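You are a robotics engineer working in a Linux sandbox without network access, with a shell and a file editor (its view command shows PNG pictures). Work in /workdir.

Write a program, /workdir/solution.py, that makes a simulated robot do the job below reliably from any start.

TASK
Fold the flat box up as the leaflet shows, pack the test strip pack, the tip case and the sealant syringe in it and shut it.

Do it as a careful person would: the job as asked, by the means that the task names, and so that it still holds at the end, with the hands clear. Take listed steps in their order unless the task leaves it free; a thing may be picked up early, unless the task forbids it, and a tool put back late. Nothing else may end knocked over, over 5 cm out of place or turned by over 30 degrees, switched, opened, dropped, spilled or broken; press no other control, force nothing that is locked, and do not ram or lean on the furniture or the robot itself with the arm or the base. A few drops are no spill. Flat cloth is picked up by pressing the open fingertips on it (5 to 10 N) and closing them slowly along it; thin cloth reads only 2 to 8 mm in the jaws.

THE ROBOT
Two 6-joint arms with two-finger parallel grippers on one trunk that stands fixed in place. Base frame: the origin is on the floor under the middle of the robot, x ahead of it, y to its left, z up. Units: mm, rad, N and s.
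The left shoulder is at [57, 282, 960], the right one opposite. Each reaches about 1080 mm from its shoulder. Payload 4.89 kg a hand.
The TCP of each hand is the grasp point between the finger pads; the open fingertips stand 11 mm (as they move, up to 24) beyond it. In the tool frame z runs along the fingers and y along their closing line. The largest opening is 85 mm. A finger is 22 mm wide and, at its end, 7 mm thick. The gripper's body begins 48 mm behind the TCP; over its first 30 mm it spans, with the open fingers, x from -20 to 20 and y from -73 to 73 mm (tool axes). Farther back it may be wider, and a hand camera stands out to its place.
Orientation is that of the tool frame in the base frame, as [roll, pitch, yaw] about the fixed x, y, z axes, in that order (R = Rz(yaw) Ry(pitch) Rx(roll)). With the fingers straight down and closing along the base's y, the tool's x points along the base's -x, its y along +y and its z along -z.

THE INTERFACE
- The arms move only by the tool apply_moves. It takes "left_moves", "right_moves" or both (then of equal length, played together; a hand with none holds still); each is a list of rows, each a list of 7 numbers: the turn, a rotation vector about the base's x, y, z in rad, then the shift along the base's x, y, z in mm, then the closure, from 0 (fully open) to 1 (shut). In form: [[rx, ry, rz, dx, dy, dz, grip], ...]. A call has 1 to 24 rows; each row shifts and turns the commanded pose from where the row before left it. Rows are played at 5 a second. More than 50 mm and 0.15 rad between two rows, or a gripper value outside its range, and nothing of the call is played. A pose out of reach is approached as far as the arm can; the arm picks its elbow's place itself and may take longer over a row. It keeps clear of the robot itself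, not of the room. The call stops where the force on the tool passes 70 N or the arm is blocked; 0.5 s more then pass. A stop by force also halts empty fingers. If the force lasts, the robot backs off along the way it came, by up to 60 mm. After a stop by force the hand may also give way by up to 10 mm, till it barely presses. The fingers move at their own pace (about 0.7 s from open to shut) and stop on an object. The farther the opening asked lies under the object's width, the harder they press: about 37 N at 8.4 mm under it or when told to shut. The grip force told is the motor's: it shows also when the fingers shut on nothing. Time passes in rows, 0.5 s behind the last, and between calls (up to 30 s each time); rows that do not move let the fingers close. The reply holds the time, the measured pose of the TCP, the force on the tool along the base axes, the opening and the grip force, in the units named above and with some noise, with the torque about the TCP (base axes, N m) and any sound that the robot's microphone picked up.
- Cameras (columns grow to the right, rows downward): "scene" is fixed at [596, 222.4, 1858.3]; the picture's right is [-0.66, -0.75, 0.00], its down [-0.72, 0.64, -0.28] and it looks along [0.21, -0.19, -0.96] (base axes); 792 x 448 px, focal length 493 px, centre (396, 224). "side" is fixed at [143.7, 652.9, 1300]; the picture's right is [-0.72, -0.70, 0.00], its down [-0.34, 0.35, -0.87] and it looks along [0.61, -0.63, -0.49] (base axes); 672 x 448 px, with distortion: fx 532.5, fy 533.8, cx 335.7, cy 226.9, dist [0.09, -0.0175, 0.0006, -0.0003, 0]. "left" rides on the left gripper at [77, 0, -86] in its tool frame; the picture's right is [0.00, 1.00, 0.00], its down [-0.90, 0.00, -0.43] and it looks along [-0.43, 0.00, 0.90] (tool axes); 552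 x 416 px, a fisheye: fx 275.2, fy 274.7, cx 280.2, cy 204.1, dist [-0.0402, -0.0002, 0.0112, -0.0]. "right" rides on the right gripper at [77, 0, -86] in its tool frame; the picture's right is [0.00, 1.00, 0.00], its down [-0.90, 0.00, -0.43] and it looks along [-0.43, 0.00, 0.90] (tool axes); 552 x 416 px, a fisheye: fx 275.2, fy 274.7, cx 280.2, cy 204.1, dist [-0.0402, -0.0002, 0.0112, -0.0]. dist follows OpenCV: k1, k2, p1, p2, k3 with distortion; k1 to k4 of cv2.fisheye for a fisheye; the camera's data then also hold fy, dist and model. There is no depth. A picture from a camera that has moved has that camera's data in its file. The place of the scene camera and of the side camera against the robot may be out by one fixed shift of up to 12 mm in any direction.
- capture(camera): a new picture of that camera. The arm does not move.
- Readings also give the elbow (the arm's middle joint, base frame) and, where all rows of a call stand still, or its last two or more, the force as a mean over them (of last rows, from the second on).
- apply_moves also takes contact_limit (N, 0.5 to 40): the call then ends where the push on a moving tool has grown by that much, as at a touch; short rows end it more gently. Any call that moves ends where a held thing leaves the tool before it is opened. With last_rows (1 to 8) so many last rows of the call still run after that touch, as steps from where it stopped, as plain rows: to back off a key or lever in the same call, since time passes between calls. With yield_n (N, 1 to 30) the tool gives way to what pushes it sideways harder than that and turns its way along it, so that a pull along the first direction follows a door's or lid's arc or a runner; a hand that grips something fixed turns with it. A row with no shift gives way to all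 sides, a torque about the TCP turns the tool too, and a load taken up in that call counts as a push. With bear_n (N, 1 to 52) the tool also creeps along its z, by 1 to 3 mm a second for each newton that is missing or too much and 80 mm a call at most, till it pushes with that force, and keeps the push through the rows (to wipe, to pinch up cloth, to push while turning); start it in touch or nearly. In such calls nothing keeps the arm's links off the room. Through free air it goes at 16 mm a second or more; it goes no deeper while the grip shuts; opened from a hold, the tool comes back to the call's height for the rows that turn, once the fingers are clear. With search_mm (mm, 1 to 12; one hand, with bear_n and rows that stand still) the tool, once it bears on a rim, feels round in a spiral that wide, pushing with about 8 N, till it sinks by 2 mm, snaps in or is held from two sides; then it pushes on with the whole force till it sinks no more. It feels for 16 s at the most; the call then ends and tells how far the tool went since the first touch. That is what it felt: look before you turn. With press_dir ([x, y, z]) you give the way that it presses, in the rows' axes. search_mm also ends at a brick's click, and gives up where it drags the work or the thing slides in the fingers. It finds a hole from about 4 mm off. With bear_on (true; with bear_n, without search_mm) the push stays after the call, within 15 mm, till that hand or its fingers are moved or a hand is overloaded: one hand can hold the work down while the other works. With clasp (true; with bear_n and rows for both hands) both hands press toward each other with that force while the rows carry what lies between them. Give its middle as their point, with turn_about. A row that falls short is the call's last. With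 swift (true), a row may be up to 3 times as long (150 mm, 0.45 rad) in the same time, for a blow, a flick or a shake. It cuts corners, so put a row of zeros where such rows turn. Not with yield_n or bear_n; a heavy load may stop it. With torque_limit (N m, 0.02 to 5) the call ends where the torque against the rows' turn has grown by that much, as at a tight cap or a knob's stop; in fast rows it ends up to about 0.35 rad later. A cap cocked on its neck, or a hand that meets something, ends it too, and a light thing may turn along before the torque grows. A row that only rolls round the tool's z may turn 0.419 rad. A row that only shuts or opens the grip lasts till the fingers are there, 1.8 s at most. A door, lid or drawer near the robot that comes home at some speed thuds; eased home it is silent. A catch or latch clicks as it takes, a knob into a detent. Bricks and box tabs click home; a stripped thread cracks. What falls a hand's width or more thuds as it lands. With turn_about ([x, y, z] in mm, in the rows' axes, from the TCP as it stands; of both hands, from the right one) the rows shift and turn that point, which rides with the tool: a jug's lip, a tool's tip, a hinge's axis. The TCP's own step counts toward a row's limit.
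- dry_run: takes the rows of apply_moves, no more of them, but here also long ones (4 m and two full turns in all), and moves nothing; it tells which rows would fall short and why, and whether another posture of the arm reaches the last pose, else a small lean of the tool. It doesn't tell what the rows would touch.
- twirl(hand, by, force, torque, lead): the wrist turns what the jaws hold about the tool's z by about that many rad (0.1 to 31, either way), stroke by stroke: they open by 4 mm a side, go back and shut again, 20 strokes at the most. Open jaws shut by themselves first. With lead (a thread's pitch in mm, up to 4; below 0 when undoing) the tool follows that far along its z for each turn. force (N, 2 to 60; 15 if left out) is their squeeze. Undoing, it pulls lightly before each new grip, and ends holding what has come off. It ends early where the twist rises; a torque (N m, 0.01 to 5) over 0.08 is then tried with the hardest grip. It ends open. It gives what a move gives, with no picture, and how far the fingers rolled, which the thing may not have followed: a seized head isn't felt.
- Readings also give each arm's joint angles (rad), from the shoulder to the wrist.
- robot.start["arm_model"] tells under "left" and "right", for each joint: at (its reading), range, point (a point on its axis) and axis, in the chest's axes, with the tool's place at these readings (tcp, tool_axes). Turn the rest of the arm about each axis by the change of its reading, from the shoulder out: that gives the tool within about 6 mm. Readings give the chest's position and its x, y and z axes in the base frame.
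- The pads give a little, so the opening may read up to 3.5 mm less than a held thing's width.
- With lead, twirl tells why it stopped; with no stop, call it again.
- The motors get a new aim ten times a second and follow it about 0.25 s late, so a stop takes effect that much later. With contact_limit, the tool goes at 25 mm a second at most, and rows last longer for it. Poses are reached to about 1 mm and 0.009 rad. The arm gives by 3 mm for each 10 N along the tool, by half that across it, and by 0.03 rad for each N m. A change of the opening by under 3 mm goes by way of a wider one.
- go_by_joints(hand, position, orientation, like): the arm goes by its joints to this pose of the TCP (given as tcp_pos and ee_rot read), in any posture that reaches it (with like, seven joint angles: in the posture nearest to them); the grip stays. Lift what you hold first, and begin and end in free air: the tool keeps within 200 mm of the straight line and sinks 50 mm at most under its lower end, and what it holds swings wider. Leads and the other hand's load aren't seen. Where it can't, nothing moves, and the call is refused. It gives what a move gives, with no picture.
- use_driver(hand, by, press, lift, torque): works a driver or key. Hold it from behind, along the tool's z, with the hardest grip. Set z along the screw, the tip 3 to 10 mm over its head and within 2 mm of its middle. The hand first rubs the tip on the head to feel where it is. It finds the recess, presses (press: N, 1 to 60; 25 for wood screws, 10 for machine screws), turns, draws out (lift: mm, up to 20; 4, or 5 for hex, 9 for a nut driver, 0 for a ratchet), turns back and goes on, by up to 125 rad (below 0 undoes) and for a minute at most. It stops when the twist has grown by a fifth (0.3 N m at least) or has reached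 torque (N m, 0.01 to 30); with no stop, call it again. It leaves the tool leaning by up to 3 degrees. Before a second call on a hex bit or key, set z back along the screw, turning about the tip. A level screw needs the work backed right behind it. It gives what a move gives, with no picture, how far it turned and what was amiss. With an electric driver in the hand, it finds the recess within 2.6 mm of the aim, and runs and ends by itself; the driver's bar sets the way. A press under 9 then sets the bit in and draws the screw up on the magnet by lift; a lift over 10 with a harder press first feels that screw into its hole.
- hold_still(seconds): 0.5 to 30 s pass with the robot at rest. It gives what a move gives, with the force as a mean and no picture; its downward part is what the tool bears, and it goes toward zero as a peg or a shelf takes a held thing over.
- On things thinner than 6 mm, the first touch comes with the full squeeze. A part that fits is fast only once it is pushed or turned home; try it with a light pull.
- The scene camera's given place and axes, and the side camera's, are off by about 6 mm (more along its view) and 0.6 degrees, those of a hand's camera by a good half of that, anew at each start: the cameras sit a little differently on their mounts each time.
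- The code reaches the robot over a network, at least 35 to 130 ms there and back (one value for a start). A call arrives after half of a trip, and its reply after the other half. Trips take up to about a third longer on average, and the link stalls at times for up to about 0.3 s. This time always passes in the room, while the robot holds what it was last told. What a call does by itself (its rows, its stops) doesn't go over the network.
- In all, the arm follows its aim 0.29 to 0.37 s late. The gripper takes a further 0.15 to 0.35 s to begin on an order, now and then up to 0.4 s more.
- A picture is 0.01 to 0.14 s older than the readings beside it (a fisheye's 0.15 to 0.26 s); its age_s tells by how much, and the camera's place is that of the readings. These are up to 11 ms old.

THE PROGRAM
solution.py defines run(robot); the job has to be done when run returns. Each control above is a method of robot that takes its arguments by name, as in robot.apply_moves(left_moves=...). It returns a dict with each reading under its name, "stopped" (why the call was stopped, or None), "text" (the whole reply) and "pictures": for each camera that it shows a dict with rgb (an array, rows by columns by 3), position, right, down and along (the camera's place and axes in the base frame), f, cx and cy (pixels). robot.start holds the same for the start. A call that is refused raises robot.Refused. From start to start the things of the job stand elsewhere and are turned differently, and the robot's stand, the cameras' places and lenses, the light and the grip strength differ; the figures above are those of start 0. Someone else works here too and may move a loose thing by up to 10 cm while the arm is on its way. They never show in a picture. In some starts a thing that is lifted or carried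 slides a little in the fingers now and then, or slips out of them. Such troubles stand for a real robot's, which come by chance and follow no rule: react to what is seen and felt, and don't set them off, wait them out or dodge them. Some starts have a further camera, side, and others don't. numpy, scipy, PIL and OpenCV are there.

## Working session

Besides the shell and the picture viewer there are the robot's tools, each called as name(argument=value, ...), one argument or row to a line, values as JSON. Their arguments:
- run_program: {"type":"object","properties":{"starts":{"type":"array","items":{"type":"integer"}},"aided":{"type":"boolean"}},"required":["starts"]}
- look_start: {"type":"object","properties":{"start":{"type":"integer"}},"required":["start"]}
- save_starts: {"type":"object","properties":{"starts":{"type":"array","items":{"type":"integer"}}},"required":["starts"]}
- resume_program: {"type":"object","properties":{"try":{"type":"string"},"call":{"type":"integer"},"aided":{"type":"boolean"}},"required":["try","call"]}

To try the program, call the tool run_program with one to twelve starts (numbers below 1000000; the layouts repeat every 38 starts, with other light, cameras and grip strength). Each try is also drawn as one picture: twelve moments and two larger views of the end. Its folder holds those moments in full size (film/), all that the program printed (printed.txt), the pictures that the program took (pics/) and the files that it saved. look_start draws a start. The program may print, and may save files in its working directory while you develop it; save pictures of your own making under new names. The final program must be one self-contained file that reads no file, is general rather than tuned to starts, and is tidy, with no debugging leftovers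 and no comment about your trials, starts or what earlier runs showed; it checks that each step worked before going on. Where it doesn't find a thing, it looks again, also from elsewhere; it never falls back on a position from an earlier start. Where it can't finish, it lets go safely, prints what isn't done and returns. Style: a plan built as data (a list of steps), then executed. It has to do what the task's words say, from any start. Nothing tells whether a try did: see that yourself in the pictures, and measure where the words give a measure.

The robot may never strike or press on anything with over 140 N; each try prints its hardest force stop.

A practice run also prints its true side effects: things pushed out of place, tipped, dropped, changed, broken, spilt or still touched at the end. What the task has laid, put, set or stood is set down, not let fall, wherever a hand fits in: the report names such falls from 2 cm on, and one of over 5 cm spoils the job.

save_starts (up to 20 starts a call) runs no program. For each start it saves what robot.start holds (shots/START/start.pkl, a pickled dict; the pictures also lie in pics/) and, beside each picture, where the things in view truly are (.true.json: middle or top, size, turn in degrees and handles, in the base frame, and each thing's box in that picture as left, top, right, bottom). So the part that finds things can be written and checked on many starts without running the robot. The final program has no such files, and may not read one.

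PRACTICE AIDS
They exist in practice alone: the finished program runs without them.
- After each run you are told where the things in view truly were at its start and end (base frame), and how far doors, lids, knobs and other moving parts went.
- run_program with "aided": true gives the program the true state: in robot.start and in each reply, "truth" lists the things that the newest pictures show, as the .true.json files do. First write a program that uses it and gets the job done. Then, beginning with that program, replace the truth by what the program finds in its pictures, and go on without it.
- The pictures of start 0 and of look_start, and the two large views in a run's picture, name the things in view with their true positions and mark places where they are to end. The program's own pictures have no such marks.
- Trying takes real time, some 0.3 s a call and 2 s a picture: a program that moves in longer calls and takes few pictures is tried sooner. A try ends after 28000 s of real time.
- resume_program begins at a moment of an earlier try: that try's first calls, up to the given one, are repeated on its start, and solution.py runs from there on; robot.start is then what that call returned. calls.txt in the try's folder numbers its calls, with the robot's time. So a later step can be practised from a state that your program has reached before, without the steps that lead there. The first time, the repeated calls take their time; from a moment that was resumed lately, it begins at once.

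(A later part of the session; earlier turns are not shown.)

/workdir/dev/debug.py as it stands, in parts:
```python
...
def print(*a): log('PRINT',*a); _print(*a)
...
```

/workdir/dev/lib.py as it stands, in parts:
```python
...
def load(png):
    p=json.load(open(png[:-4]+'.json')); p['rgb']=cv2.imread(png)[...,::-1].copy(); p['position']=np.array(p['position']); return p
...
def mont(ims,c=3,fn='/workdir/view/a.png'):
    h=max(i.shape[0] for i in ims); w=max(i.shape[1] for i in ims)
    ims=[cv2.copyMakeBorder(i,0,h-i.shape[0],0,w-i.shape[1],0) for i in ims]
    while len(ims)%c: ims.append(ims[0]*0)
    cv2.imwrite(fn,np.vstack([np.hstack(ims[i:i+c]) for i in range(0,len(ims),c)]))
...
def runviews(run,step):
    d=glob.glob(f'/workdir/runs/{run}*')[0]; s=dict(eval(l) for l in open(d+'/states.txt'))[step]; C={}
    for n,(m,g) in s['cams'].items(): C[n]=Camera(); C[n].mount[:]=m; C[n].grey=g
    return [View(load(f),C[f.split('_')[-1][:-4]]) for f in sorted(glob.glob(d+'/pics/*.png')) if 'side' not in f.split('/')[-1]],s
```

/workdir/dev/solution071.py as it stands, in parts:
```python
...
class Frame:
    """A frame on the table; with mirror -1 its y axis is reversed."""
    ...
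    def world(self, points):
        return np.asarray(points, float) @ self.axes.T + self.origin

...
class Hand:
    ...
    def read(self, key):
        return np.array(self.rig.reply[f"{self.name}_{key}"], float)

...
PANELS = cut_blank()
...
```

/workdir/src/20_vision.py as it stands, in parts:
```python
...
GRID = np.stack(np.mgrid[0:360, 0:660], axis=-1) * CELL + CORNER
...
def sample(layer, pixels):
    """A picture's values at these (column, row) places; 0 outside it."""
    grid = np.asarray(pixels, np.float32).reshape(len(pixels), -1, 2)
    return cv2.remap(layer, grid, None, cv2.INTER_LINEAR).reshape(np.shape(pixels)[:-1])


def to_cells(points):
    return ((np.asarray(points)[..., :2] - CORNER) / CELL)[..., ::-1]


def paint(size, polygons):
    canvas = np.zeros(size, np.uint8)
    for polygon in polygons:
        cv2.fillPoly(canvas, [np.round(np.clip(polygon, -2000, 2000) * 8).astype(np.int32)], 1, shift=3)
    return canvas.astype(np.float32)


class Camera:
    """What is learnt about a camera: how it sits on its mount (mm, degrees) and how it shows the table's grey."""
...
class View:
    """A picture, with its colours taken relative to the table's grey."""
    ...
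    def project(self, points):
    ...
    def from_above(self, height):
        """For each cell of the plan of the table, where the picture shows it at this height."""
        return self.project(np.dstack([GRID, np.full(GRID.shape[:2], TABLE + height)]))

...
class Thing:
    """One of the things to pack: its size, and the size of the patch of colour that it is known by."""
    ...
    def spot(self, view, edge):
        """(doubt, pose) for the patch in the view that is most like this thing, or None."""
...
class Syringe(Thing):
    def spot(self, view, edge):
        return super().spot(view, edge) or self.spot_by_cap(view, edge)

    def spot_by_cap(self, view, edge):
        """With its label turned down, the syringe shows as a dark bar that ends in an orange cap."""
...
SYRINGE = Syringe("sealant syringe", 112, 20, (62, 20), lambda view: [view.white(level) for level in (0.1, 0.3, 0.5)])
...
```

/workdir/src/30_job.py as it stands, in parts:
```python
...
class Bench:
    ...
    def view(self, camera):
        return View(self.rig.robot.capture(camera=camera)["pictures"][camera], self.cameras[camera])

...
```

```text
truly, parts that move: flat box right front ear turns from 90 (shut) to 0 (open) degrees: -0 at the start, -0 to 154.6 on the way, 89.6 at the end; flat box lid flap turns from 90 (shut) to 0 (open) degrees: 0 at the start, 0 to 96.9 on the way, 87.1 at the end; flat box right side turns from 90 (shut) to 0 (open) degrees: 0 at the start, -0.1 to 92 on the way, 89.3 at the end; flat box lid turns from 90 (shut) to 0 (open) degrees: 0 at the start, -1.1 to 92.6 on the way, 92.6 at the end; flat box wall top turns from 90 (shut) to 0 (open) degrees: -0 at the start, -0 to 98.1 on the way, 91 at the end; flat box front wall turns from 90 (shut) to 0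 (open) degrees: -0 at the start, -0 to 90.5 on the way, 89.4 at the end; flat box inner wall turns from 90 (shut) to 0 (open) degrees: -0 at the start, -0.4 to 105.9 on the way, 88.2 at the end; flat box left lid wing turns from 90 (shut) to 0 (open) degrees: 0 at the start, -0.1 to 162.6 on the way, 93.5 at the end
pack the tip case: the right arm stopped in row 9 (right hand): the held thing left the tool; the commanded pose is now the measured one
The box is folded, packed and shut.

start 1510: the program ran to its end; ended at 1586 s after 769 calls; force stops 0; side effects: none; picture: runs/071_start1510/film.png
truly, at the start (base frame, mm): flat box middle [741.0, -36.0, 741.0], turned 18.0 degrees; test strip pack middle [648.0, 363.0, 749.0], turned 34.0 degrees; flat box inside top [740.0, -35.0, 743.0], turned 18.0 degrees; tip case middle [668.0, -430.0, 750.0], turned 140.0 degrees; sealant syringe middle [616.0, -304.0, 750.0], turned -29.0 degrees; flat box left front ear middle [661.0, -185.0, 741.0], turned to -0.0 degrees (shut 90.0, open 0.0); flat box left lid wing middle [563.0, 151.0, 741.0], turned to 0.0 degrees (shut 90.0, open 0.0); flat box left side middle [624.0, -74.0, 741.0], turned to 0.0 degrees (shut 90.0, open 0.0); flat box inner wall middle [794.0, -202.0, 741.0], turned to -0.0 degrees (shut 90.0, open 0.0); flat box wall top middle [786.0, -175.0, 741.0], turned to -0.0 degrees (shut 90.0, open 0.0); flat box front wall middle [777.0, -148.0, 741.0], turned to -0.0 degrees (shut 90.0, open 0.0); flat box left back ear middle [589.0, 38.0, 741.0], turned to 0.0 degrees (shut 90.0, open 0.0); flat box lid middle [671.0, 182.0, 741.0], turned to 0.0 degrees (shut 90.0, open 0.0); flat box lid flap middle [638.0, 284.0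, 741.0], turned to 0.0 degrees (shut 90.0, open 0.0); flat box back wall middle [705.0, 75.0, 741.0], turned to -0.0 degrees (shut 90.0, open 0.0); flat box right lid wing middle [776.0, 220.0, 741.0], turned to 0.0 degrees (shut 90.0, open 0.0)
truly, at the end (base frame, mm): flat box middle [662.0, -89.0, 741.0], turned 0.0 degrees; test strip pack middle [636.0, -34.0, 752.0], turned 0.0 degrees; flat box inside top [662.0, -87.0, 743.0], turned 0.0 degrees; tip case middle [709.0, -84.0, 753.0], turned 179.0 degrees; sealant syringe middle [795.0, -380.0, 750.0], turned -90.0 degrees; flat box lid flap middle [662.0, 189.0, 889.0], turned to 53.3 degrees (shut 90.0, open 0.0); flat box wall top middle [662.0, -177.0, 793.0], turned to 90.3 degrees (shut 90.0, open 0.0); flat box front wall middle [662.0, -181.0, 767.0], turned to 89.4 degrees (shut 90.0, open 0.0); flat box right front ear middle [729.0, -177.0, 767.0], turned to 89.6 degrees (shut 90.0, open 0.0); flat box inner wall middle [662.0, -173.0, 767.0], turned to 88.9 degrees (shut 90.0, open 0.0); flat box left front ear middle [594.0, -177.0, 767.0], turned to 89.6 degrees (shut 90.0, open 0.0); flat box lid middle [662.0, 116.0, 819.0], turned to -0.6 degrees (shut 90.0, open 0.0); flat box right lid wing middle [753.0, 108.0, 838.0], turned to 92.8 degrees (shut 90.0, open 0.0); flat box left lid wing middle [572.0, 108.0, 838.0], turned to 94.2 degrees (shut 90.0, open 0.0); flat box right side middle [759.0, -89.0, 767.0], turned to 89.2 degrees (shut 90.0, open 0.0); flat box left side middle [565.0, -89.0, 767.0], turned to 89.2 degrees (shut 90.0, open 0.0)
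truly, parts that move: flat box left front ear turns from 90 (shut) to 0 (open) degrees: -0 at the start, -0 to 158.5 on the way, 89.6 at the end; flat box left lid wing turns from 90 (shut) to 0 (open) degrees: 0 at the start, -0.4 to 162.5 on the way, 94.2 at the end; flat box left side turns from 90 (shut) to 0 (open) degrees: 0 at the start, 0 to 92 on the way, 89.2 at the end; flat box inner wall turns from 90 (shut) to 0 (open) degrees: -0 at the start, -0.3 to 110.4 on the way, 88.9 at the end; flat box wall top turns from 90 (shut) to 0 (open) degrees: -0 at the start, -0 to 97.8 on the way, 90.3 at the end; flat box front wall turns from 90 (shut) to 0 (open) degrees: -0 at the start, -0 to 90.6 on the way, 89.4 at the end; flat box left back ear turns from 90 (shut) to 0 (open) degrees: 0 at the start, 0 to 154.2 on the way, 89.2 at the end; flat box lid turns from 90 (shut) to 0 (open) degrees: 0 at the start, -1.1 to 11.9 on the way, -0.6 at the end
slide the flat box into place: the flat box is not where it was left
pack the sealant syringe: the sealant syringe is not where it was seen
pack the sealant syringe: the sealant syringe is not where it was seen
pack the sealant syringe: the sealant syringe is not where it was seen
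pack the sealant syringe: the sealant syringe is not where it was seen
pack the sealant syringe: the sealant syringe is not where it was seen
Not done: pack the sealant syringe; shut the lid

start 1551: the program ran to its end; ended at 1287 s after 556 calls; force stops 0; side effects: none; picture: runs/071_start1551/film.png
truly, at the start (base frame, mm): flat box middle [734.0, 62.0, 741.0], turned 33.0 degrees; test strip pack middle [694.0, 450.0, 749.0], turned 26.0 degrees; flat box inside top [733.0, 63.0, 743.0], turned 33.0 degrees; tip case middle [770.0, -240.0, 750.0], turned 166.0 degrees; sealant syringe middle [617.0, -245.0, 750.0], turned 81.0 degrees; flat box left lid wing middle [514.0, 197.0, 741.0], turned to 0.0 degrees (shut 90.0, open 0.0); flat box lid middle [610.0, 254.0, 741.0], turned to 0.0 degrees (shut 90.0, open 0.0); flat box left front ear middle [695.0, -103.0, 741.0], turned to -0.0 degrees (shut 90.0, open 0.0); flat box left back ear middle [568.0, 94.0, 741.0], turned to 0.0 degrees (shut 90.0, open 0.0); flat box lid flap middle [551.0, 345.0, 741.0], turned to 0.0 degrees (shut 90.0, open 0.0); flat box back wall middle [670.0, 160.0, 741.0], turned to -0.0 degrees (shut 90.0, open 0.0); flat box right lid wing middle [702.0, 318.0, 741.0], turned to 0.0 degrees (shut 90.0, open 0.0); flat box left side middle [631.0, -4.0, 741.0], turned to 0.0 degrees (shut 90.0, open 0.0); flat box right back ear middle [773.0, 226.0, 741.0], turned to 0.0 degrees (shut 90.0, open 0.0); flat box inner wall middle [828.0, -85.0, 741.0], turned to -0.0 degrees (shut 90.0, open 0.0); flat box wall top middle [813.0, -61.0, 741.0], turned to -0.0 degrees (shut 90.0, open 0.0)
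truly, at the end (base frame, mm): flat box middle [612.0, -22.0, 741.0], turned 0.0 degrees; test strip pack middle [584.0, 33.0, 752.0], turned 0.0 degrees; flat box inside top [612.0, -20.0, 743.0], turned 0.0 degrees; tip case middle [663.0, -17.0, 753.0], turned -180.0 degrees; sealant syringe middle [593.0, -61.0, 753.0], turned 90.0 degrees; flat box wall top middle [613.0, -110.0, 793.0], turned to 90.4 degrees (shut 90.0, open 0.0); flat box front wall middle [613.0, -114.0, 767.0], turned to 89.4 degrees (shut 90.0, open 0.0); flat box right front ear middle [681.0, -110.0, 767.0], turned to 89.6 degrees (shut 90.0, open 0.0); flat box inner wall middle [613.0, -107.0, 767.0], turned to 88.8 degrees (shut 90.0, open 0.0); flat box lid flap middle [613.0, -102.0, 772.0], turned to 87.4 degrees (shut 90.0, open 0.0); flat box left front ear middle [545.0, -111.0, 767.0], turned to 89.6 degrees (shut 90.0, open 0.0); flat box back wall middle [612.0, 71.0, 767.0], turned to 87.5 degrees (shut 90.0, open 0.0); flat box right back ear middle [680.0, 67.0, 767.0], turned to 89.4 degrees (shut 90.0, open 0.0); flat box left back ear middle [543.0, 66.0, 767.0], turned to 89.4 degrees (shut 90.0, open 0.0)
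truly, parts that move: flat box left lid wing turns from 90 (shut) to 0 (open) degrees: 0 at the start, -0.2 to 159.5 on the way, 91.7 at the end; flat box lid turns from 90 (shut) to 0 (open) degrees: 0 at the start, -1.2 to 92.2 on the way, 92.2 at the end; flat box left front ear turns from 90 (shut) to 0 (open) degrees: -0 at the start, -0 to 156.7 on the way, 89.6 at the end; flat box left back ear turns from 90 (shut) to 0 (open) degrees: 0 at the start, 0 to 156.2 on the way, 89.4 at the end; flat box lid flap turns from 90 (shut) to 0 (open) degrees: 0 at the start, 0 to 98.1 on the way, 87.4 at the end; flat box back wall turns from 90 (shut) to 0 (open) degrees: -0 at the start, -0 to 90.5 on the way, 87.5 at the end; flat box right lid wing turns from 90 (shut) to 0 (open) degrees: 0 at the start, -0.1 to 163.4 on the way, 93.8 at the end; flat box left side turns from 90 (shut) to 0 (open) degrees: 0 at the start, 0 to 92 on the way, 89.2 at the end
set aside what lies in the way: the fingers do not get down beside the tip case
The box is folded, packed and shut.

start 1592: the program ran to its end; ended at 1612 s after 734 calls; force stops 0; side effects: none; picture: runs/071_start1592/film.png
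truly, at the start (base frame, mm): flat box middle [810.0, -231.0, 741.0], turned 0.0 degrees; test strip pack middle [829.0, 211.0, 749.0], turned 7.0 degrees; flat box inside top [810.0, -229.0, 743.0], turned 0.0 degrees; tip case middle [971.0, -442.0, 750.0], turned 164.0 degrees; sealant syringe middle [858.0, -566.0, 750.0], turned -77.0 degrees; flat box left lid wing middle [697.0, 1.0, 741.0], turned to 0.0 degrees (shut 90.0, open 0.0); flat box left front ear middle [689.0, -350.0, 741.0], turned to -0.0 degrees (shut 90.0, open 0.0); flat box lid flap middle [808.0, 106.0, 741.0], turned to 0.0 degrees (shut 90.0, open 0.0); flat box lid middle [809.0, -2.0, 741.0], turned to 0.0 degrees (shut 90.0, open 0.0); flat box left back ear middle [687.0, -115.0, 741.0], turned to 0.0 degrees (shut 90.0, open 0.0); flat box inner wall middle [812.0, -406.0, 741.0], turned to -0.0 degrees (shut 90.0, open 0.0); flat box wall top middle [812.0, -377.0, 741.0], turned to -0.0 degrees (shut 90.0, open 0.0); flat box left side middle [688.0, -232.0, 741.0], turned to 0.0 degrees (shut 90.0, open 0.0); flat box front wall middle [811.0, -348.0, 741.0], turned to -0.0 degrees (shut 90.0, open 0.0); flat box back wall middle [809.0, -114.0, 741.0], turned to -0.0 degrees (shut 90.0, open 0.0); flat box right lid wing middle [920.0, 3.0, 741.0], turned to 0.0 degrees (shut 90.0, open 0.0)
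truly, at the end (base frame, mm): flat box middle [712.0, -82.0, 741.0], turned -1.0 degrees; test strip pack middle [683.0, -28.0, 752.0], turned -2.0 degrees; flat box inside top [712.0, -80.0, 743.0], turned -1.0 degrees; tip case middle [760.0, -82.0, 753.0], turned 179.0 degrees; sealant syringe middle [858.0, -566.0, 750.0], turned -77.0 degrees; flat box lid flap middle [718.0, 193.0, 891.0], turned to 54.8 degrees (shut 90.0, open 0.0); flat box wall top middle [710.0, -171.0, 792.0], turned to 90.7 degrees (shut 90.0, open 0.0); flat box right front ear middle [777.0, -172.0, 767.0], turned to 89.6 degrees (shut 90.0, open 0.0); flat box front wall middle [710.0, -174.0, 767.0], turned to 89.4 degrees (shut 90.0, open 0.0); flat box inner wall middle [710.0, -167.0, 767.0], turned to 88.5 degrees (shut 90.0, open 0.0); flat box lid middle [716.0, 122.0, 821.0], turned to -0.5 degrees (shut 90.0, open 0.0); flat box right lid wing middle [807.0, 111.0, 839.0], turned to 91.4 degrees (shut 90.0, open 0.0); flat box left front ear middle [642.0, -169.0, 767.0], turned to 89.6 degrees (shut 90.0, open 0.0); flat box left lid wing middle [625.0, 115.0, 839.0], turned to 92.5 degrees (shut 90.0, open 0.0); flat box right side middle [809.0, -84.0, 767.0], turned to 89.2 degrees (shut 90.0, open 0.0); flat box left side middle [615.0, -80.0, 767.0], turned to 89.2 degrees (shut 90.0, open 0.0)
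truly, parts that move: flat box left lid wing turns from 90 (shut) to 0 (open) degrees: 0 at the start, -0.3 to 159.8 on the way, 92.5 at the end; flat box left front ear turns from 90 (shut) to 0 (open) degrees: -0 at the start, -0 to 155.2 on the way, 89.6 at the end; flat box lid flap turns from 90 (shut) to 0 (open) degrees: 0 at the start, 0 to 97.2 on the way, 54.8 at the end; flat box lid turns from 90 (shut) to 0 (open) degrees: 0 at the start, -1.3 to 12.5 on the way, -0.5 at the end; flat box left back ear turns from 90 (shut) to 0 (open) degrees: 0 at the start, 0 to 157.1 on the way, 90.7 at the end; flat box inner wall turns from 90 (shut) to 0 (open) degrees: -0 at the start, -0.4 to 110.6 on the way, 88.5 at the end; flat box wall top turns from 90 (shut) to 0 (open) degrees: -0 at the start, -0 to 97.9 on the way, 90.7 at the end; flat box left side turns from 90 (shut) to 0 (open) degrees: 0 at the start, -0.1 to 92 on the way, 89.2 at the end
pack the sealant syringe: the sealant syringe is not where it was seen
pack the sealant syringe: the sealant syringe is not where it was seen
pack the sealant syringe: the sealant syringe is not where it was seen
pack the sealant syringe: the sealant syringe is not where it was seen
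pack the sealant syringe: the sealant syringe is not where it was seen
Not done: pack the sealant syringe; shut the lid
```

```bash
cd /workdir
cat dev/lib.py dev/replay.py; ls runs/071_start1305/pics | grep png | head -12 | tr '\n' ' '; ls runs/071_start1510/pics | grep png | tail -24 | tr '\n' ' '; ls runs/071_start1592/pics | grep png | tail -24| tr '\n' ' '
```

```text
import glob,pickle,json,time
exec(''.join(open(f).read() for f in sorted(glob.glob('/workdir/src/[012]*.py'))))
np.set_printoptions(precision=1,suppress=True,linewidth=200)
def load(png):
    p=json.load(open(png[:-4]+'.json')); p['rgb']=cv2.imread(png)[...,::-1].copy(); p['position']=np.array(p['position']); return p
def draw(v,f,a,sc=1):
    im=cv2.resize(v.picture['rgb'][...,::-1].copy(),None,fx=sc,fy=sc)
    o=Outline(v,f,a,3); P,_=rim_points(f,a); uv=v.project(P); e=np.full(len(P),9.); e[o.found]=o.misfit(P,_)
    for q,x,m in zip(uv,o.expected,e):
        if x: cv2.circle(im,tuple(int(round((t+.5)*sc-.5)) for t in q),1,(0,255,0) if abs(m)<2 else (0,0,255),-1)
    return im
def mont(ims,c=3,fn='/workdir/view/a.png'):
    h=max(i.shape[0] for i in ims); w=max(i.shape[1] for i in ims)
    ims=[cv2.copyMakeBorder(i,0,h-i.shape[0],0,w-i.shape[1],0) for i in ims]
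    while len(ims)%c: ims.append(ims[0]*0)
    cv2.imwrite(fn,np.vstack([np.hstack(ims[i:i+c]) for i in range(0,len(ims),c)]))
def fitfile(run,n):
    vs,f,a,c=pickle.load(open(glob.glob(f'/workdir/runs/{run}*/fit{n}.pkl')[0],'rb')); V=[]
    for p,m,g in vs:
        k=Camera(); k.mount[:]=m; k.grey=g; V.append(View(p,k))
    return V,Frame(*f),a,c
def runviews(run,step):
    d=glob.glob(f'/workdir/runs/{run}*')[0]; s=dict(eval(l) for l in open(d+'/states.txt'))[step]; C={}
    for n,(m,g) in s['cams'].items(): C[n]=Camera(); C[n].mount[:]=m; C[n].grey=g
    return [View(load(f),C[f.split('_')[-1][:-4]]) for f in sorted(glob.glob(d+'/pics/*.png')) if 'side' not in f.split('/')[-1]],s
# replay.py RUN LAST: rebuild states.txt (bench state at each step's start) of an unaided try from its pictures; n = real call number of last capture
import glob,pickle,json,sys,os
from PIL import Image
D=glob.glob(f'/workdir/runs/{sys.argv[1]}*')[0]; os.chdir(D)
if os.path.exists('states.txt'): os.remove('states.txt')
exec(open('solution.py').read()+open('/workdir/dev/debug.py').read()); LAST=int(sys.argv[2]); SAVE=False
pics=[p for p in sorted(glob.glob('pics/*.png')) if '/000_' not in p]
caps=[int(l.split()[0]) for l in open('calls.txt') if 'capture' in l]
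class R:
    class Refused(Exception): pass
    def __init__(s):
        s.start=pickle.load(open('/workdir/shots/0/start.pkl','rb')); s.r=dict(s.start); s.r['text']='click'; s.r['stopped']=None
    def capture(s,camera):
        p=pics.pop(0); assert camera in p,(p,camera); d=json.load(open(p[:-3]+'json')); d['rgb']=np.array(Image.open(p).convert('RGB')); _n[0]=caps.pop(0)-1
        return {'pictures':{camera:d}}
    def apply_moves(s,**k):
        for h in ('left','right'):
            for r in k.get(h+'_moves',[]):
                s.r[h+'_tcp_pos']=np.add(s.r[h+'_tcp_pos'],r[3:6]); s.r[h+'_ee_rot']=(Rotation.from_rotvec(r[:3])*Rotation.from_euler('xyz',s.r[h+'_ee_rot'])).as_euler('xyz')
                s.r[h+'_grip_width']=max(10.5,85*(1-r[6]))
        return s.r
run(R())
000_left.png 000_right.png 000_scene.png 000_side.png 004_left.png 005_right.png 006_scene.png 008_left.png 011_left.png 014_left.png 018_right.png 021_right.png 762_right.png 765_left.png 766_right.png 771_right.png 774_left.png 775_right.png 784_right.png 787_left.png 788_right.png 791_right.png 795_left.png 796_right.png 800_right.png 803_left.png 804_right.png 808_right.png 811_left.png 812_right.png 815_right.png 818_left.png 819_right.png 822_right.png 825_left.png 826_right.png 727_left.png 728_right.png 730_left.png 740_left.png 743_left.png 744_right.png 746_left.png 750_left.png 753_left.png 754_right.png 756_left.png 759_left.png 762_left.png 763_right.png 767_left.png 770_left.png 771_right.png 775_left.png 778_left.png 779_right.png 784_left.png 787_left.png 788_right.png 790_left.png 
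```

```bash
cd /workdir && python3 - <<'P'
exec(open('dev/lib.py').read())
fs=['runs/071_start1305/pics/'+f+'.png' for f in ('004_left','005_right','006_scene')]+['runs/071_start1305/pics/021_right.png','runs/071_start1510/pics/822_right.png','runs/071_start1592/pics/784_left.png']
mont([cv2.resize(cv2.imread(f),(552,416)) for f in fs])
P
ls runs/071_start1592/pics | grep png | tail -60| head -30 | tr '\n' ' '
```

```text
628_left.png 629_right.png 631_left.png 635_left.png 638_left.png 639_right.png 641_left.png 644_left.png 647_left.png 648_right.png 652_left.png 655_left.png 656_right.png 661_left.png 664_left.png 665_right.png 667_left.png 670_left.png 681_left.png 684_left.png 685_right.png 689_left.png 693_left.png 694_right.png 697_left.png 700_left.png 701_right.png 705_left.png 708_left.png 709_right.png 
```

View /workdir/view/a.png

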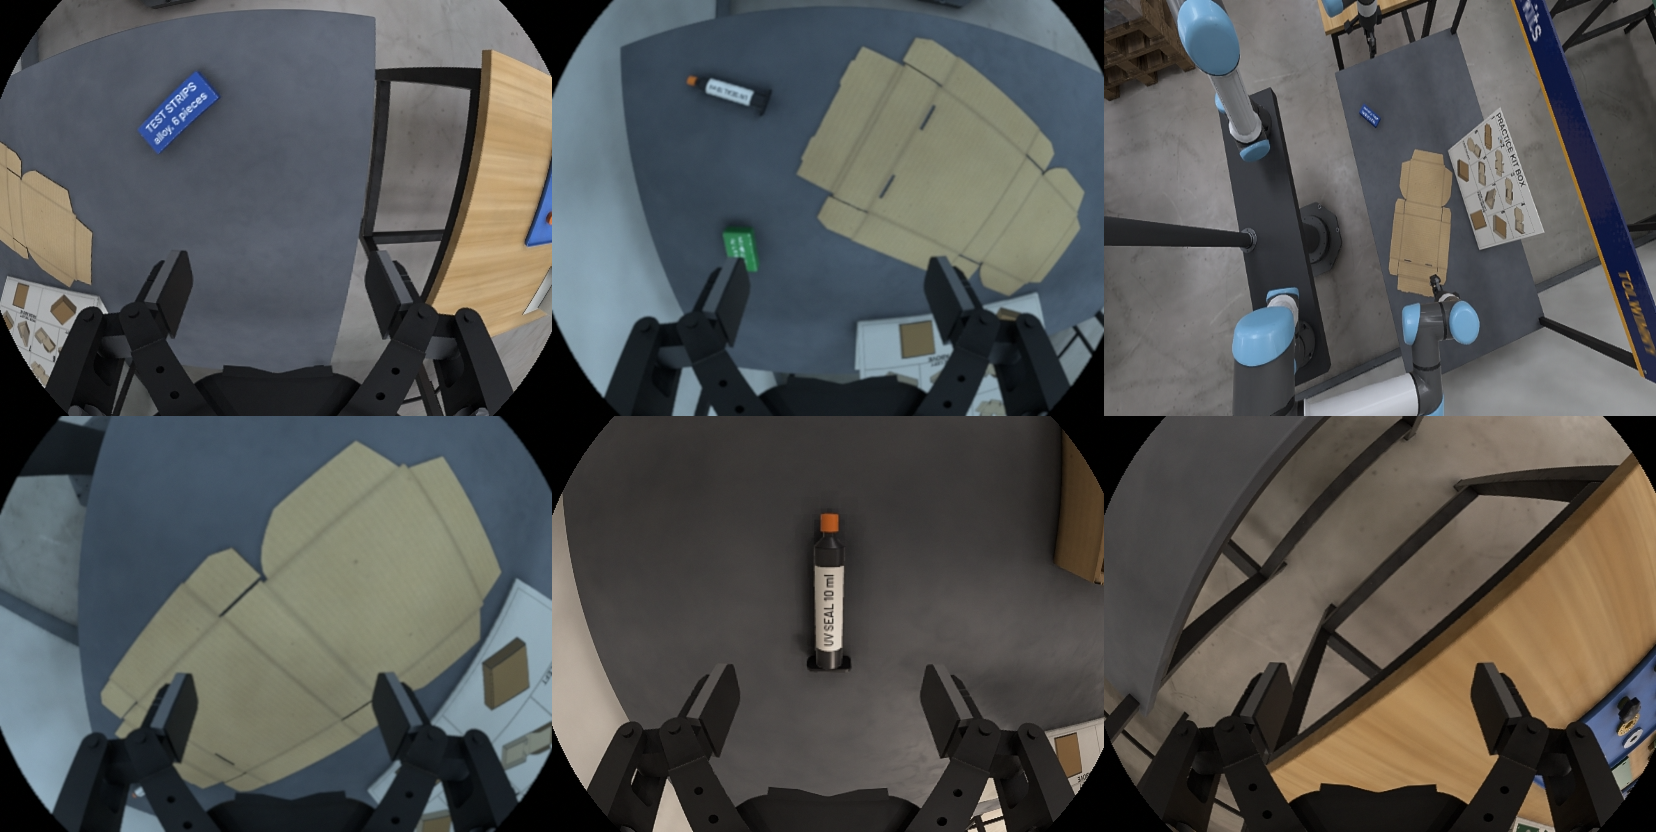

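```bash
cd /workdir && for r in 1305 1510 1592; do python3 dev/replay.py 071_start$r 2 >/dev/null 2>&1; done; python3 - <<'P'
exec(open('dev/lib.py').read())
for r in (1510,1592):
    d=f'runs/071_start{r}'; S=dict(eval(l) for l in open(d+'/states.txt')); s=S[2]
    print(r,'edge',s['edge'],{n:np.round(g,2).tolist() for n,(m,g) in s['cams'].items()},{k:np.round(v) for k,v in s['places'].items()})
    V,_=runviews(f'071_start{r}',2); fs=[f for f in sorted(glob.glob(d+'/pics/*.png')) if 'side' not in f.split('/')[-1]]
    for f,v in list(zip(fs,V))[-9:]:
        a=Thing.spot(SYRINGE,v,s['edge']); b=SYRINGE.spot_by_cap(v,s['edge'])
        print('  ',f.split('/')[-1],[x and (round(x[0],2),round(x[1].x),round(x[1].y),round(x[1].yaw)) for x in (a,b)])
    if r==1510:
        v=V[[i for i,f in enumerate(fs) if '822_' in f][0]]
        for n,(x,y) in dict(label=(268,160),table=(350,150),table2=(200,60),cap=(278,107),neck=(277,140),rear=(277,243)).items(): print(n,[round(float(l[y,x]),2) for l in (v.warm,v.green,v.light)])
c=Camera(); v=View(load('runs/071_start1305/pics/005_right.png'),c); print(c.grey,[float(l[170,130]) for l in (v.warm,v.green,v.light)])
P
```

```text
1510 edge 551.25 {'left': [0.05, -0.0, 4.48], 'right': [0.08, -0.01, 4.13], 'scene': [0.05, -0.01, 4.31]} {'test strip pack': array([649., 363.,  34.,   1.]), 'tip case': array([ 670., -429.,  139.,    1.]), 'sealant syringe': array([ 620., -298.,   62.,    1.])}
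   808_right.png [None, None]
   811_left.png [None, None]
   812_right.png [(np.float64(0.41), 804, -380, 0), None]
   815_right.png [None, None]
   818_left.png [None, None]
   819_right.png [(np.float64(0.4), 805, -379, 0), None]
   822_right.png [None, None]
   825_left.png [None, None]
   826_right.png [(np.float64(0.33), 802, -379, 0), None]
label [0.09, 0.02, 0.84]
table [-0.0, -0.0, 0.12]
table2 [-0.02, 0.0, -0.06]
cap [1.49, 0.11, 0.26]
neck [0.08, -0.01, -0.46]
rear [0.09, 0.01, -0.05]
1592 edge 601.25 {'left': [0.03, -0.01, 4.33], 'right': [0.12, -0.02, 4.23], 'scene': [0.03, -0.02, 4.3]} {'test strip pack': array([830., 210.,   7.,   1.]), 'tip case': array([ 971., -443.,  165.,    1.]), 'sealant syringe': array([923., 687.,  45.,   1.])}
   770_left.png [(np.float64(1.23), 922, 685, 43), None]
   771_right.png [None, None]
   775_left.png [None, None]
   778_left.png [(np.float64(1.31), 923, 686, 45), None]
   779_right.png [None, None]
   784_left.png [None, None]
   787_left.png [None, None]
   788_right.png [None, None]
   790_left.png [None, (np.float32(2.5), 779, 733, 172)]
[np.float32(0.14903396), np.float32(0.09048104), np.float32(4.893264)] [-0.5307311415672302, -0.06896805763244629, -0.6209664344787598]
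```

```bash
cd /workdir && python3 - <<'P'
exec(open('dev/lib.py').read())
ims=[]
for r,n in ((1510,'822_right'),(1592,'788_right')):
    d=f'runs/071_start{r}'; s=dict(eval(l) for l in open(d+'/states.txt'))[2]; c=Camera(); c.mount[:],c.grey=s['cams']['right']
    v=View(load(f'{d}/pics/{n}.png'),c)
    old=Syringe.settle
    def st(self,view,patch):
        def level(layer, first, last, share):
            points = [(x, y, 11) for x in np.linspace(first, last, 7) for y in (-6, -3, 0, 3, 6)]
            return round(float(np.percentile(sample(layer, view.project(patch.world(points))), share)),2)
        print('   cand',round(patch.x),round(patch.y),round(patch.yaw),level(view.light,-25,25,80),[level(view.light, s * 36, s * 44, 30) for s in (-1, 1)],[level(view.warm, s * 52, s * 62, 85) for s in (-1, 1)])
        return old(self,view,patch)
    Syringe.settle=st; print(r,Thing.spot(SYRINGE,v,s['edge'])); Syringe.settle=old
    ims+=[v.picture['rgb'][...,::-1],np.dstack([m*255 for m in SYRINGE.colours(v)]).astype(np.uint8)]
mont(ims,2)
P
```

```text
   cand 814 -379 180 1.17 [-0.39, -0.44] [0.0, 0.08]
   cand 814 -379 180 1.17 [-0.39, -0.44] [0.0, 0.08]
   cand 955 -301 5 0.56 [0.5, 0.5] [0.02, 0.02]
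   cand 814 -379 180 1.17 [-0.39, -0.44] [0.0, 0.08]
1510 None
   cand 1130 -456 180 0.12 [0.07, 0.05] [0.01, -0.01]
   cand 955 -344 140 0.11 [0.08, 0.08] [0.02, -0.0]
   cand 762 -68 3 0.42 [-0.21, -0.3] [0.52, 0.56]
   cand 764 -71 3 0.48 [-0.1, -0.34] [0.52, 0.55]
1592 None
```

View /workdir/view/a.png

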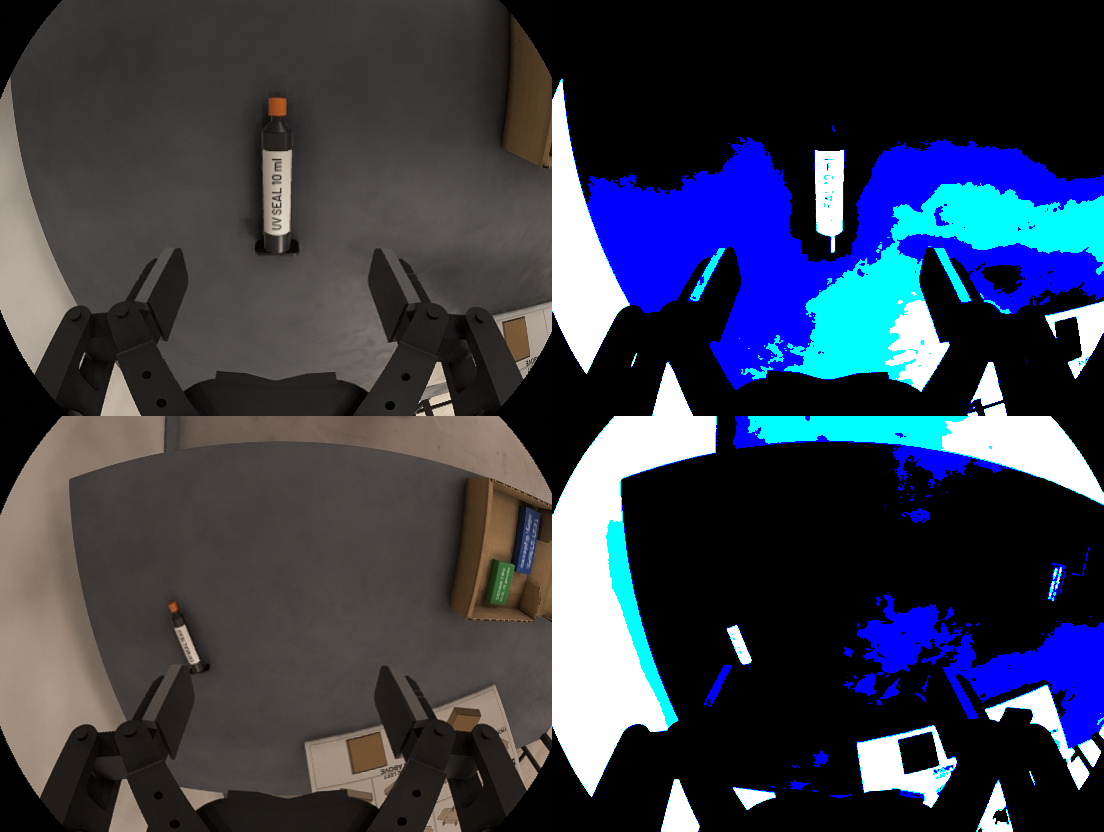

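save_starts(
  starts=[3000,3001,3002,3003,3004,3005,3006,3007,3008,3009,3010,3011,3012,3013,3014,3015,3016,3017,3018,3019],
)

```text
shots/3000: start.pkl, pics/000_scene.true.json, pics/000_right.true.json, pics/000_left.true.json, pics/000_side.true.json
shots/3001: start.pkl, pics/000_scene.true.json, pics/000_right.true.json, pics/000_left.true.json, pics/000_side.true.json
shots/3002: start.pkl, pics/000_scene.true.json, pics/000_right.true.json, pics/000_left.true.json, pics/000_side.true.json
shots/3003: start.pkl, pics/000_scene.true.json, pics/000_right.true.json, pics/000_left.true.json, pics/000_side.true.json
shots/3004: start.pkl, pics/000_scene.true.json, pics/000_right.true.json, pics/000_left.true.json, pics/000_side.true.json
shots/3005: start.pkl, pics/000_scene.true.json, pics/000_right.true.json, pics/000_left.true.json, pics/000_side.true.json
shots/3006: start.pkl, pics/000_scene.true.json, pics/000_right.true.json, pics/000_left.true.json, pics/000_side.true.json
shots/3007: start.pkl, pics/000_scene.true.json, pics/000_right.true.json, pics/000_left.true.json, pics/000_side.true.json
shots/3008: start.pkl, pics/000_scene.true.json, pics/000_right.true.json, pics/000_left.true.json, pics/000_side.true.json
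shots/3009: start.pkl, pics/000_scene.true.json, pics/000_right.true.json, pics/000_left.true.json, pics/000_side.true.json
shots/3010: start.pkl, pics/000_scene.true.json, pics/000_right.true.json, pics/000_left.true.json, pics/000_side.true.json
shots/3011: start.pkl, pics/000_scene.true.json, pics/000_right.true.json, pics/000_left.true.json, pics/000_side.true.json
shots/3012: start.pkl, pics/000_scene.true.json, pics/000_right.true.json, pics/000_left.true.json, pics/000_side.true.json
shots/3013: start.pkl, pics/000_scene.true.json, pics/000_right.true.json, pics/000_left.true.json, pics/000_side.true.json
shots/3014: start.pkl, pics/000_scene.true.json, pics/000_right.true.json, pics/000_left.true.json, pics/000_side.true.json
shots/3015: start.pkl, pics/000_scene.true.json, pics/000_right.true.json, pics/000_left.true.json, pics/000_side.true.json
shots/3016: start.pkl, pics/000_scene.true.json, pics/000_right.true.json, pics/000_left.true.json, pics/000_side.true.json
shots/3017: start.pkl, pics/000_scene.true.json, pics/000_right.true.json, pics/000_left.true.json, pics/000_side.true.json
shots/3018: start.pkl, pics/000_scene.true.json, pics/000_right.true.json, pics/000_left.true.json, pics/000_side.true.json
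shots/3019: start.pkl, pics/000_scene.true.json, pics/000_right.true.json, pics/000_left.true.json, pics/000_side.true.json
```

```bash
cd /workdir; ls shots | wc -l; ls shots/3000 shots/3000/pics; python3 -c "
import json;d=json.load(open('shots/3000/pics/000_right.true.json'));print(str(d)[:900])"; ls runs/063_start105/pics | head -12; df -h . | tail -1; nproc
```

```text
58
shots/3000:
pics
start.pkl

shots/3000/pics:
000_left.json
000_left.png
000_left.true.json
000_right.json
000_right.png
000_right.true.json
000_scene.json
000_scene.png
000_scene.true.json
000_side.json
000_side.png
000_side.true.json
{'time_s': 0.0, 'things': [{'name': 'flat box', 'centre': [768.0, -188.0, 741.0], 'size': [193.0, 183.0, 3.0], 'yaw': -15.0, 'tilt': 0, 'foot_top_z': [740.0, 743.0], 'box': [322, 167, 439, 272]}, {'name': 'test strip pack', 'centre': [786.0, 314.0, 749.0], 'size': [110.0, 45.0, 18.0], 'yaw': -106.0, 'tilt': 0, 'foot_top_z': [740.0, 758.0], 'box': [521, 216, 548, 244]}, {'name': 'flat box inside', 'top': [768.0, -187.0, 743.0], 'size': [166.0, 146.0], 'yaw': -15.0}, {'name': 'tip case', 'centre': [964.0, -426.0, 750.0], 'size': [70.0, 44.0, 20.0], 'yaw': -4.0, 'tilt': 0, 'foot_top_z': [740.0, 760.0], 'box': [249, 292, 271, 320]}, {'name': 'sealant syringe', 'centre': [801.0, -489.0, 750.0], 'size': [34.0, 112.0, 20.0], 'yaw': 131.0, 'tilt': 0, 'foot_top_z': [740.0, 760.0], 'box': [195, 220, 246, 267]}, {'name': 'flat box left lid wing', 'centre': [719.0, 65.0, 741.0], 'handles': [[708.0, 
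000_left.json
000_left.png
000_right.json
000_right.png
000_scene.json
000_scene.png
000_side.json
000_side.png
003_left.json
003_left.png
005_right.json
005_right.png
/dev/vda        252G  4.4G   77G   6% /
2
```

save_starts(
  starts=[3020,3021,3022,3023,3024,3025,3026,3027,3028,3029,3030,3031,3032,3033,3034,3035,3036,3037,3038,3039],
)

```text
shots/3020: start.pkl, pics/000_scene.true.json, pics/000_right.true.json, pics/000_left.true.json, pics/000_side.true.json
shots/3021: start.pkl, pics/000_scene.true.json, pics/000_right.true.json, pics/000_left.true.json, pics/000_side.true.json
shots/3022: start.pkl, pics/000_scene.true.json, pics/000_right.true.json, pics/000_left.true.json, pics/000_side.true.json
shots/3023: start.pkl, pics/000_scene.true.json, pics/000_right.true.json, pics/000_left.true.json, pics/000_side.true.json
shots/3024: start.pkl, pics/000_scene.true.json, pics/000_right.true.json, pics/000_left.true.json, pics/000_side.true.json
shots/3025: start.pkl, pics/000_scene.true.json, pics/000_right.true.json, pics/000_left.true.json, pics/000_side.true.json
shots/3026: start.pkl, pics/000_scene.true.json, pics/000_right.true.json, pics/000_left.true.json, pics/000_side.true.json
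shots/3027: start.pkl, pics/000_scene.true.json, pics/000_right.true.json, pics/000_left.true.json, pics/000_side.true.json
shots/3028: start.pkl, pics/000_scene.true.json, pics/000_right.true.json, pics/000_left.true.json, pics/000_side.true.json
shots/3029: start.pkl, pics/000_scene.true.json, pics/000_right.true.json, pics/000_left.true.json, pics/000_side.true.json
shots/3030: start.pkl, pics/000_scene.true.json, pics/000_right.true.json, pics/000_left.true.json, pics/000_side.true.json
shots/3031: start.pkl, pics/000_scene.true.json, pics/000_right.true.json, pics/000_left.true.json, pics/000_side.true.json
shots/3032: start.pkl, pics/000_scene.true.json, pics/000_right.true.json, pics/000_left.true.json, pics/000_side.true.json
shots/3033: start.pkl, pics/000_scene.true.json, pics/000_right.true.json, pics/000_left.true.json, pics/000_side.true.json
shots/3034: start.pkl, pics/000_scene.true.json, pics/000_right.true.json, pics/000_left.true.json, pics/000_side.true.json
shots/3035: start.pkl, pics/000_scene.true.json, pics/000_right.true.json, pics/000_left.true.json, pics/000_side.true.json
shots/3036: start.pkl, pics/000_scene.true.json, pics/000_right.true.json, pics/000_left.true.json, pics/000_side.true.json
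shots/3037: start.pkl, pics/000_scene.true.json, pics/000_right.true.json, pics/000_left.true.json, pics/000_side.true.json
shots/3038: start.pkl, pics/000_scene.true.json, pics/000_right.true.json, pics/000_left.true.json, pics/000_side.true.json
shots/3039: start.pkl, pics/000_scene.true.json, pics/000_right.true.json, pics/000_left.true.json, pics/000_side.true.json
```

save_starts(
  starts=[3040,3041,3042,3043,3044,3045,3046,3047,3048,3049,3050,3051,3052,3053,3054,3055,3056,3057,3058,3059],
)

```text
shots/3040: start.pkl, pics/000_scene.true.json, pics/000_right.true.json, pics/000_left.true.json, pics/000_side.true.json
shots/3041: start.pkl, pics/000_scene.true.json, pics/000_right.true.json, pics/000_left.true.json, pics/000_side.true.json
shots/3042: start.pkl, pics/000_scene.true.json, pics/000_right.true.json, pics/000_left.true.json, pics/000_side.true.json
shots/3043: start.pkl, pics/000_scene.true.json, pics/000_right.true.json, pics/000_left.true.json, pics/000_side.true.json
shots/3044: start.pkl, pics/000_scene.true.json, pics/000_right.true.json, pics/000_left.true.json, pics/000_side.true.json
shots/3045: start.pkl, pics/000_scene.true.json, pics/000_right.true.json, pics/000_left.true.json, pics/000_side.true.json
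shots/3046: start.pkl, pics/000_scene.true.json, pics/000_right.true.json, pics/000_left.true.json, pics/000_side.true.json
shots/3047: start.pkl, pics/000_scene.true.json, pics/000_right.true.json, pics/000_left.true.json, pics/000_side.true.json
shots/3048: start.pkl, pics/000_scene.true.json, pics/000_right.true.json, pics/000_left.true.json, pics/000_side.true.json
shots/3049: start.pkl, pics/000_scene.true.json, pics/000_right.true.json, pics/000_left.true.json, pics/000_side.true.json
shots/3050: start.pkl, pics/000_scene.true.json, pics/000_right.true.json, pics/000_left.true.json, pics/000_side.true.json
shots/3051: start.pkl, pics/000_scene.true.json, pics/000_right.true.json, pics/000_left.true.json, pics/000_side.true.json
shots/3052: start.pkl, pics/000_scene.true.json, pics/000_right.true.json, pics/000_left.true.json, pics/000_side.true.json
shots/3053: start.pkl, pics/000_scene.true.json, pics/000_right.true.json, pics/000_left.true.json, pics/000_side.true.json
shots/3054: start.pkl, pics/000_scene.true.json, pics/000_right.true.json, pics/000_left.true.json, pics/000_side.true.json
shots/3055: start.pkl, pics/000_scene.true.json, pics/000_right.true.json, pics/000_left.true.json, pics/000_side.true.json
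shots/3056: start.pkl, pics/000_scene.true.json, pics/000_right.true.json, pics/000_left.true.json, pics/000_side.true.json
shots/3057: start.pkl, pics/000_scene.true.json, pics/000_right.true.json, pics/000_left.true.json, pics/000_side.true.json
shots/3058: start.pkl, pics/000_scene.true.json, pics/000_right.true.json, pics/000_left.true.json, pics/000_side.true.json
shots/3059: start.pkl, pics/000_scene.true.json, pics/000_right.true.json, pics/000_left.true.json, pics/000_side.true.json
```

save_starts(
  starts=[3060,3061,3062,3063,3064,3065,3066,3067,3068,3069,3070,3071,3072,3073,3074,3075,3076,3077,3078,3079],
)

```text
shots/3060: start.pkl, pics/000_scene.true.json, pics/000_right.true.json, pics/000_left.true.json, pics/000_side.true.json
shots/3061: start.pkl, pics/000_scene.true.json, pics/000_right.true.json, pics/000_left.true.json, pics/000_side.true.json
shots/3062: start.pkl, pics/000_scene.true.json, pics/000_right.true.json, pics/000_left.true.json, pics/000_side.true.json
shots/3063: start.pkl, pics/000_scene.true.json, pics/000_right.true.json, pics/000_left.true.json, pics/000_side.true.json
shots/3064: start.pkl, pics/000_scene.true.json, pics/000_right.true.json, pics/000_left.true.json, pics/000_side.true.json
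shots/3065: start.pkl, pics/000_scene.true.json, pics/000_right.true.json, pics/000_left.true.json, pics/000_side.true.json
shots/3066: start.pkl, pics/000_scene.true.json, pics/000_right.true.json, pics/000_left.true.json, pics/000_side.true.json
shots/3067: start.pkl, pics/000_scene.true.json, pics/000_right.true.json, pics/000_left.true.json, pics/000_side.true.json
shots/3068: start.pkl, pics/000_scene.true.json, pics/000_right.true.json, pics/000_left.true.json, pics/000_side.true.json
shots/3069: start.pkl, pics/000_scene.true.json, pics/000_right.true.json, pics/000_left.true.json, pics/000_side.true.json
shots/3070: start.pkl, pics/000_scene.true.json, pics/000_right.true.json, pics/000_left.true.json, pics/000_side.true.json
shots/3071: start.pkl, pics/000_scene.true.json, pics/000_right.true.json, pics/000_left.true.json, pics/000_side.true.json
shots/3072: start.pkl, pics/000_scene.true.json, pics/000_right.true.json, pics/000_left.true.json, pics/000_side.true.json
shots/3073: start.pkl, pics/000_scene.true.json, pics/000_right.true.json, pics/000_left.true.json, pics/000_side.true.json
shots/3074: start.pkl, pics/000_scene.true.json, pics/000_right.true.json, pics/000_left.true.json, pics/000_side.true.json
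shots/3075: start.pkl, pics/000_scene.true.json, pics/000_right.true.json, pics/000_left.true.json, pics/000_side.true.json
shots/3076: start.pkl, pics/000_scene.true.json, pics/000_right.true.json, pics/000_left.true.json, pics/000_side.true.json
shots/3077: start.pkl, pics/000_scene.true.json, pics/000_right.true.json, pics/000_left.true.json, pics/000_side.true.json
shots/3078: start.pkl, pics/000_scene.true.json, pics/000_right.true.json, pics/000_left.true.json, pics/000_side.true.json
shots/3079: start.pkl, pics/000_scene.true.json, pics/000_right.true.json, pics/000_left.true.json, pics/000_side.true.json
```

```bash
cd /workdir; cat dev/layouts.py | head -30; cat > dev/casts.py <<'P'
exec(open('/workdir/dev/lib.py').read())
import os
def truth(s):
    T={}
    for f in glob.glob(f'/workdir/shots/{s}/pics/*.true.json'):
        for t in json.load(open(f))['things']: T[t['name']]=t
    return T
if __name__=='__main__':
  R=[]
  for s in sorted(map(int,os.listdir('/workdir/shots'))):
    T=truth(s); b=T['flat box']; fr=Frame(*b['centre'][:2],b['yaw'])
    sh=paint(GRID.shape[:2],[to_cells(fr.world(p.rim)) for p in PANELS.values()]).astype(np.uint8)
    inner=cv2.erode(sh,np.ones((15,15)))>0; ring=(cv2.dilate(sh,np.ones((31,31)))>0)&(cv2.dilate(sh,np.ones((13,13)))==0)
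    for n in ('left','right','scene'):
        c=Camera(); v=View(load(f'/workdir/shots/{s}/pics/000_{n}.png'),c); px=v.from_above(0.); ok=sample(v.free,px)>.99
        L=[sample(l,px) for l in (v.warm,v.green,v.light)]
        if (inner&ok).sum()<100: continue
        t=np.array([np.median(l[ring&ok]) for l in L]); k=np.array([np.median(l[inner&ok]) for l in L])
        R.append([s,n=='scene',*(t+c.grey),*t,*(k-t)])
  R=np.array(R); np.set_printoptions(precision=2)
  print('table abs w,g,l | table-rel | card-table')
  for q in (0,1,5,50,95,99,100): print(q,np.percentile(R[:,2:],q,axis=0))
  print(R[np.abs(R[:,5])>0.1])
P
python3 dev/casts.py
```

```text
exec(open('/workdir/dev/lib.py').read())
import os
def layouts():
    if os.path.exists('/workdir/dev/layouts.pkl'): return pickle.load(open('/workdir/dev/layouts.pkl','rb'))
    L=[]
    for s in range(38):
        st=pickle.load(open(f'/workdir/shots/{s}/start.pkl','rb')); T={}
        for c in st['pictures']:
            T.update({t['name']:t for t in json.load(open(f'/workdir/shots/{s}/pics/000_{c}.true.json'))['things']})
        e=find_table_edge([View(st['pictures'][c],Camera()) for c in ('left','right')])
        L.append(dict(edge=round(e/50)*50,**{k:(*T[k]['centre'][:2],T[k]['yaw']) for k in ('flat box','test strip pack','tip case','sealant syringe') if k in T}))
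    pickle.dump(L,open('/workdir/dev/layouts.pkl','wb')); return L
if __name__=='__main__':
  for s,l in enumerate(layouts()):
    x,y,yaw=l['flat box']; m=1 if cos(yaw)>0 else -1; b=Frame(x,y,(yaw+90)%180-90,m)
    it=np.vstack([t.footprint(Frame(*l[t.name][:2],l[t.name][2]+(90 if t is SYRINGE else 0))) for t in THINGS if t.name in l])
    o=[]
    for d in (1,-1):
        F=b.world((80*d,-188,0)); R=b.world((-66*d,347,0))
        st=max(np.linalg.norm(F[:2]-(60,-420*m)),np.linalg.norm(R[:2]-(60,420*m)))
        o.append((round(st),round(min(F[0],R[0])-l['edge']),round(min(np.linalg.norm(it-p,axis=1).min() for p in (F,R)))))
    print(s,l['edge'],round(x-l['edge']),round(y*m),round(b.yaw*m),m,o,[tuple(int(v) for v in l[t.name][:2]) for t in THINGS if t.name in l])
table abs w,g,l | table-rel | card-table
0 [-0.28 -0.05  4.08 -0.02 -0.01 -0.23 -0.    0.    0.  ]
1 [-0.16 -0.04  4.12 -0.01 -0.01 -0.17  0.46  0.07  0.3 ]
5 [-0.12 -0.03  4.27 -0.01 -0.   -0.13  0.48  0.07  0.32]
50 [-0.   -0.01  4.47 -0.   -0.   -0.01  0.51  0.08  0.4 ]
95 [0.11 0.01 4.71 0.01 0.   0.08 0.53 0.08 0.5 ]
99 [0.15 0.02 4.84 0.01 0.   0.11 0.53 0.08 0.52]
100 [0.26 0.03 5.55 0.07 0.01 0.15 0.53 0.08 0.54]
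[]
```

```bash
cd /workdir && python3 - <<'P'
exec(open('dev/lib.py').read())
R=[]
for f in glob.glob('shots/*/pics/*.png')+glob.glob('runs/0[4-7]*/pics/*.png'):
    if 'side' in f: continue
    im=cv2.imread(f,cv2.IMREAD_REDUCED_COLOR_2); h,w=im.shape[:2]; c=im[h//6:h*2//3,w//4:w*3//4]
    R.append((float(np.median(c)),float((c.max(axis=2)>=253).mean()),f))
print(len(R)); R.sort(); print([(r[0],r[2][-34:]) for r in R[:4]]); R.sort(key=lambda r:r[1]); print([(r[0],round(r[1],2),r[2]) for r in R[-8:]])
mont([cv2.resize(cv2.imread(r[2]),(400,300)) for r in R[-3:]+sorted(R)[:3]])
P
```

```text
4081
[(45.0, 's/071_start1510/pics/564_right.png'), (45.0, 's/071_start1510/pics/758_right.png'), (47.0, 's/071_start1510/pics/688_right.png'), (47.0, 's/071_start1510/pics/742_right.png')]
[(108.0, 0.04, 'runs/043_start41/pics/494_left.png'), (95.0, 0.05, 'shots/3001/pics/000_scene.png'), (112.0, 0.05, 'runs/043_start41/pics/552_left.png'), (113.0, 0.05, 'runs/043_start41/pics/518_left.png'), (114.0, 0.06, 'runs/043_start41/pics/526_left.png'), (116.0, 0.06, 'runs/043_start41/pics/600_left.png'), (197.0, 0.07, 'runs/043_start41/pics/017_right.png'), (254.0, 0.92, 'shots/3068/pics/000_right.png')]
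```

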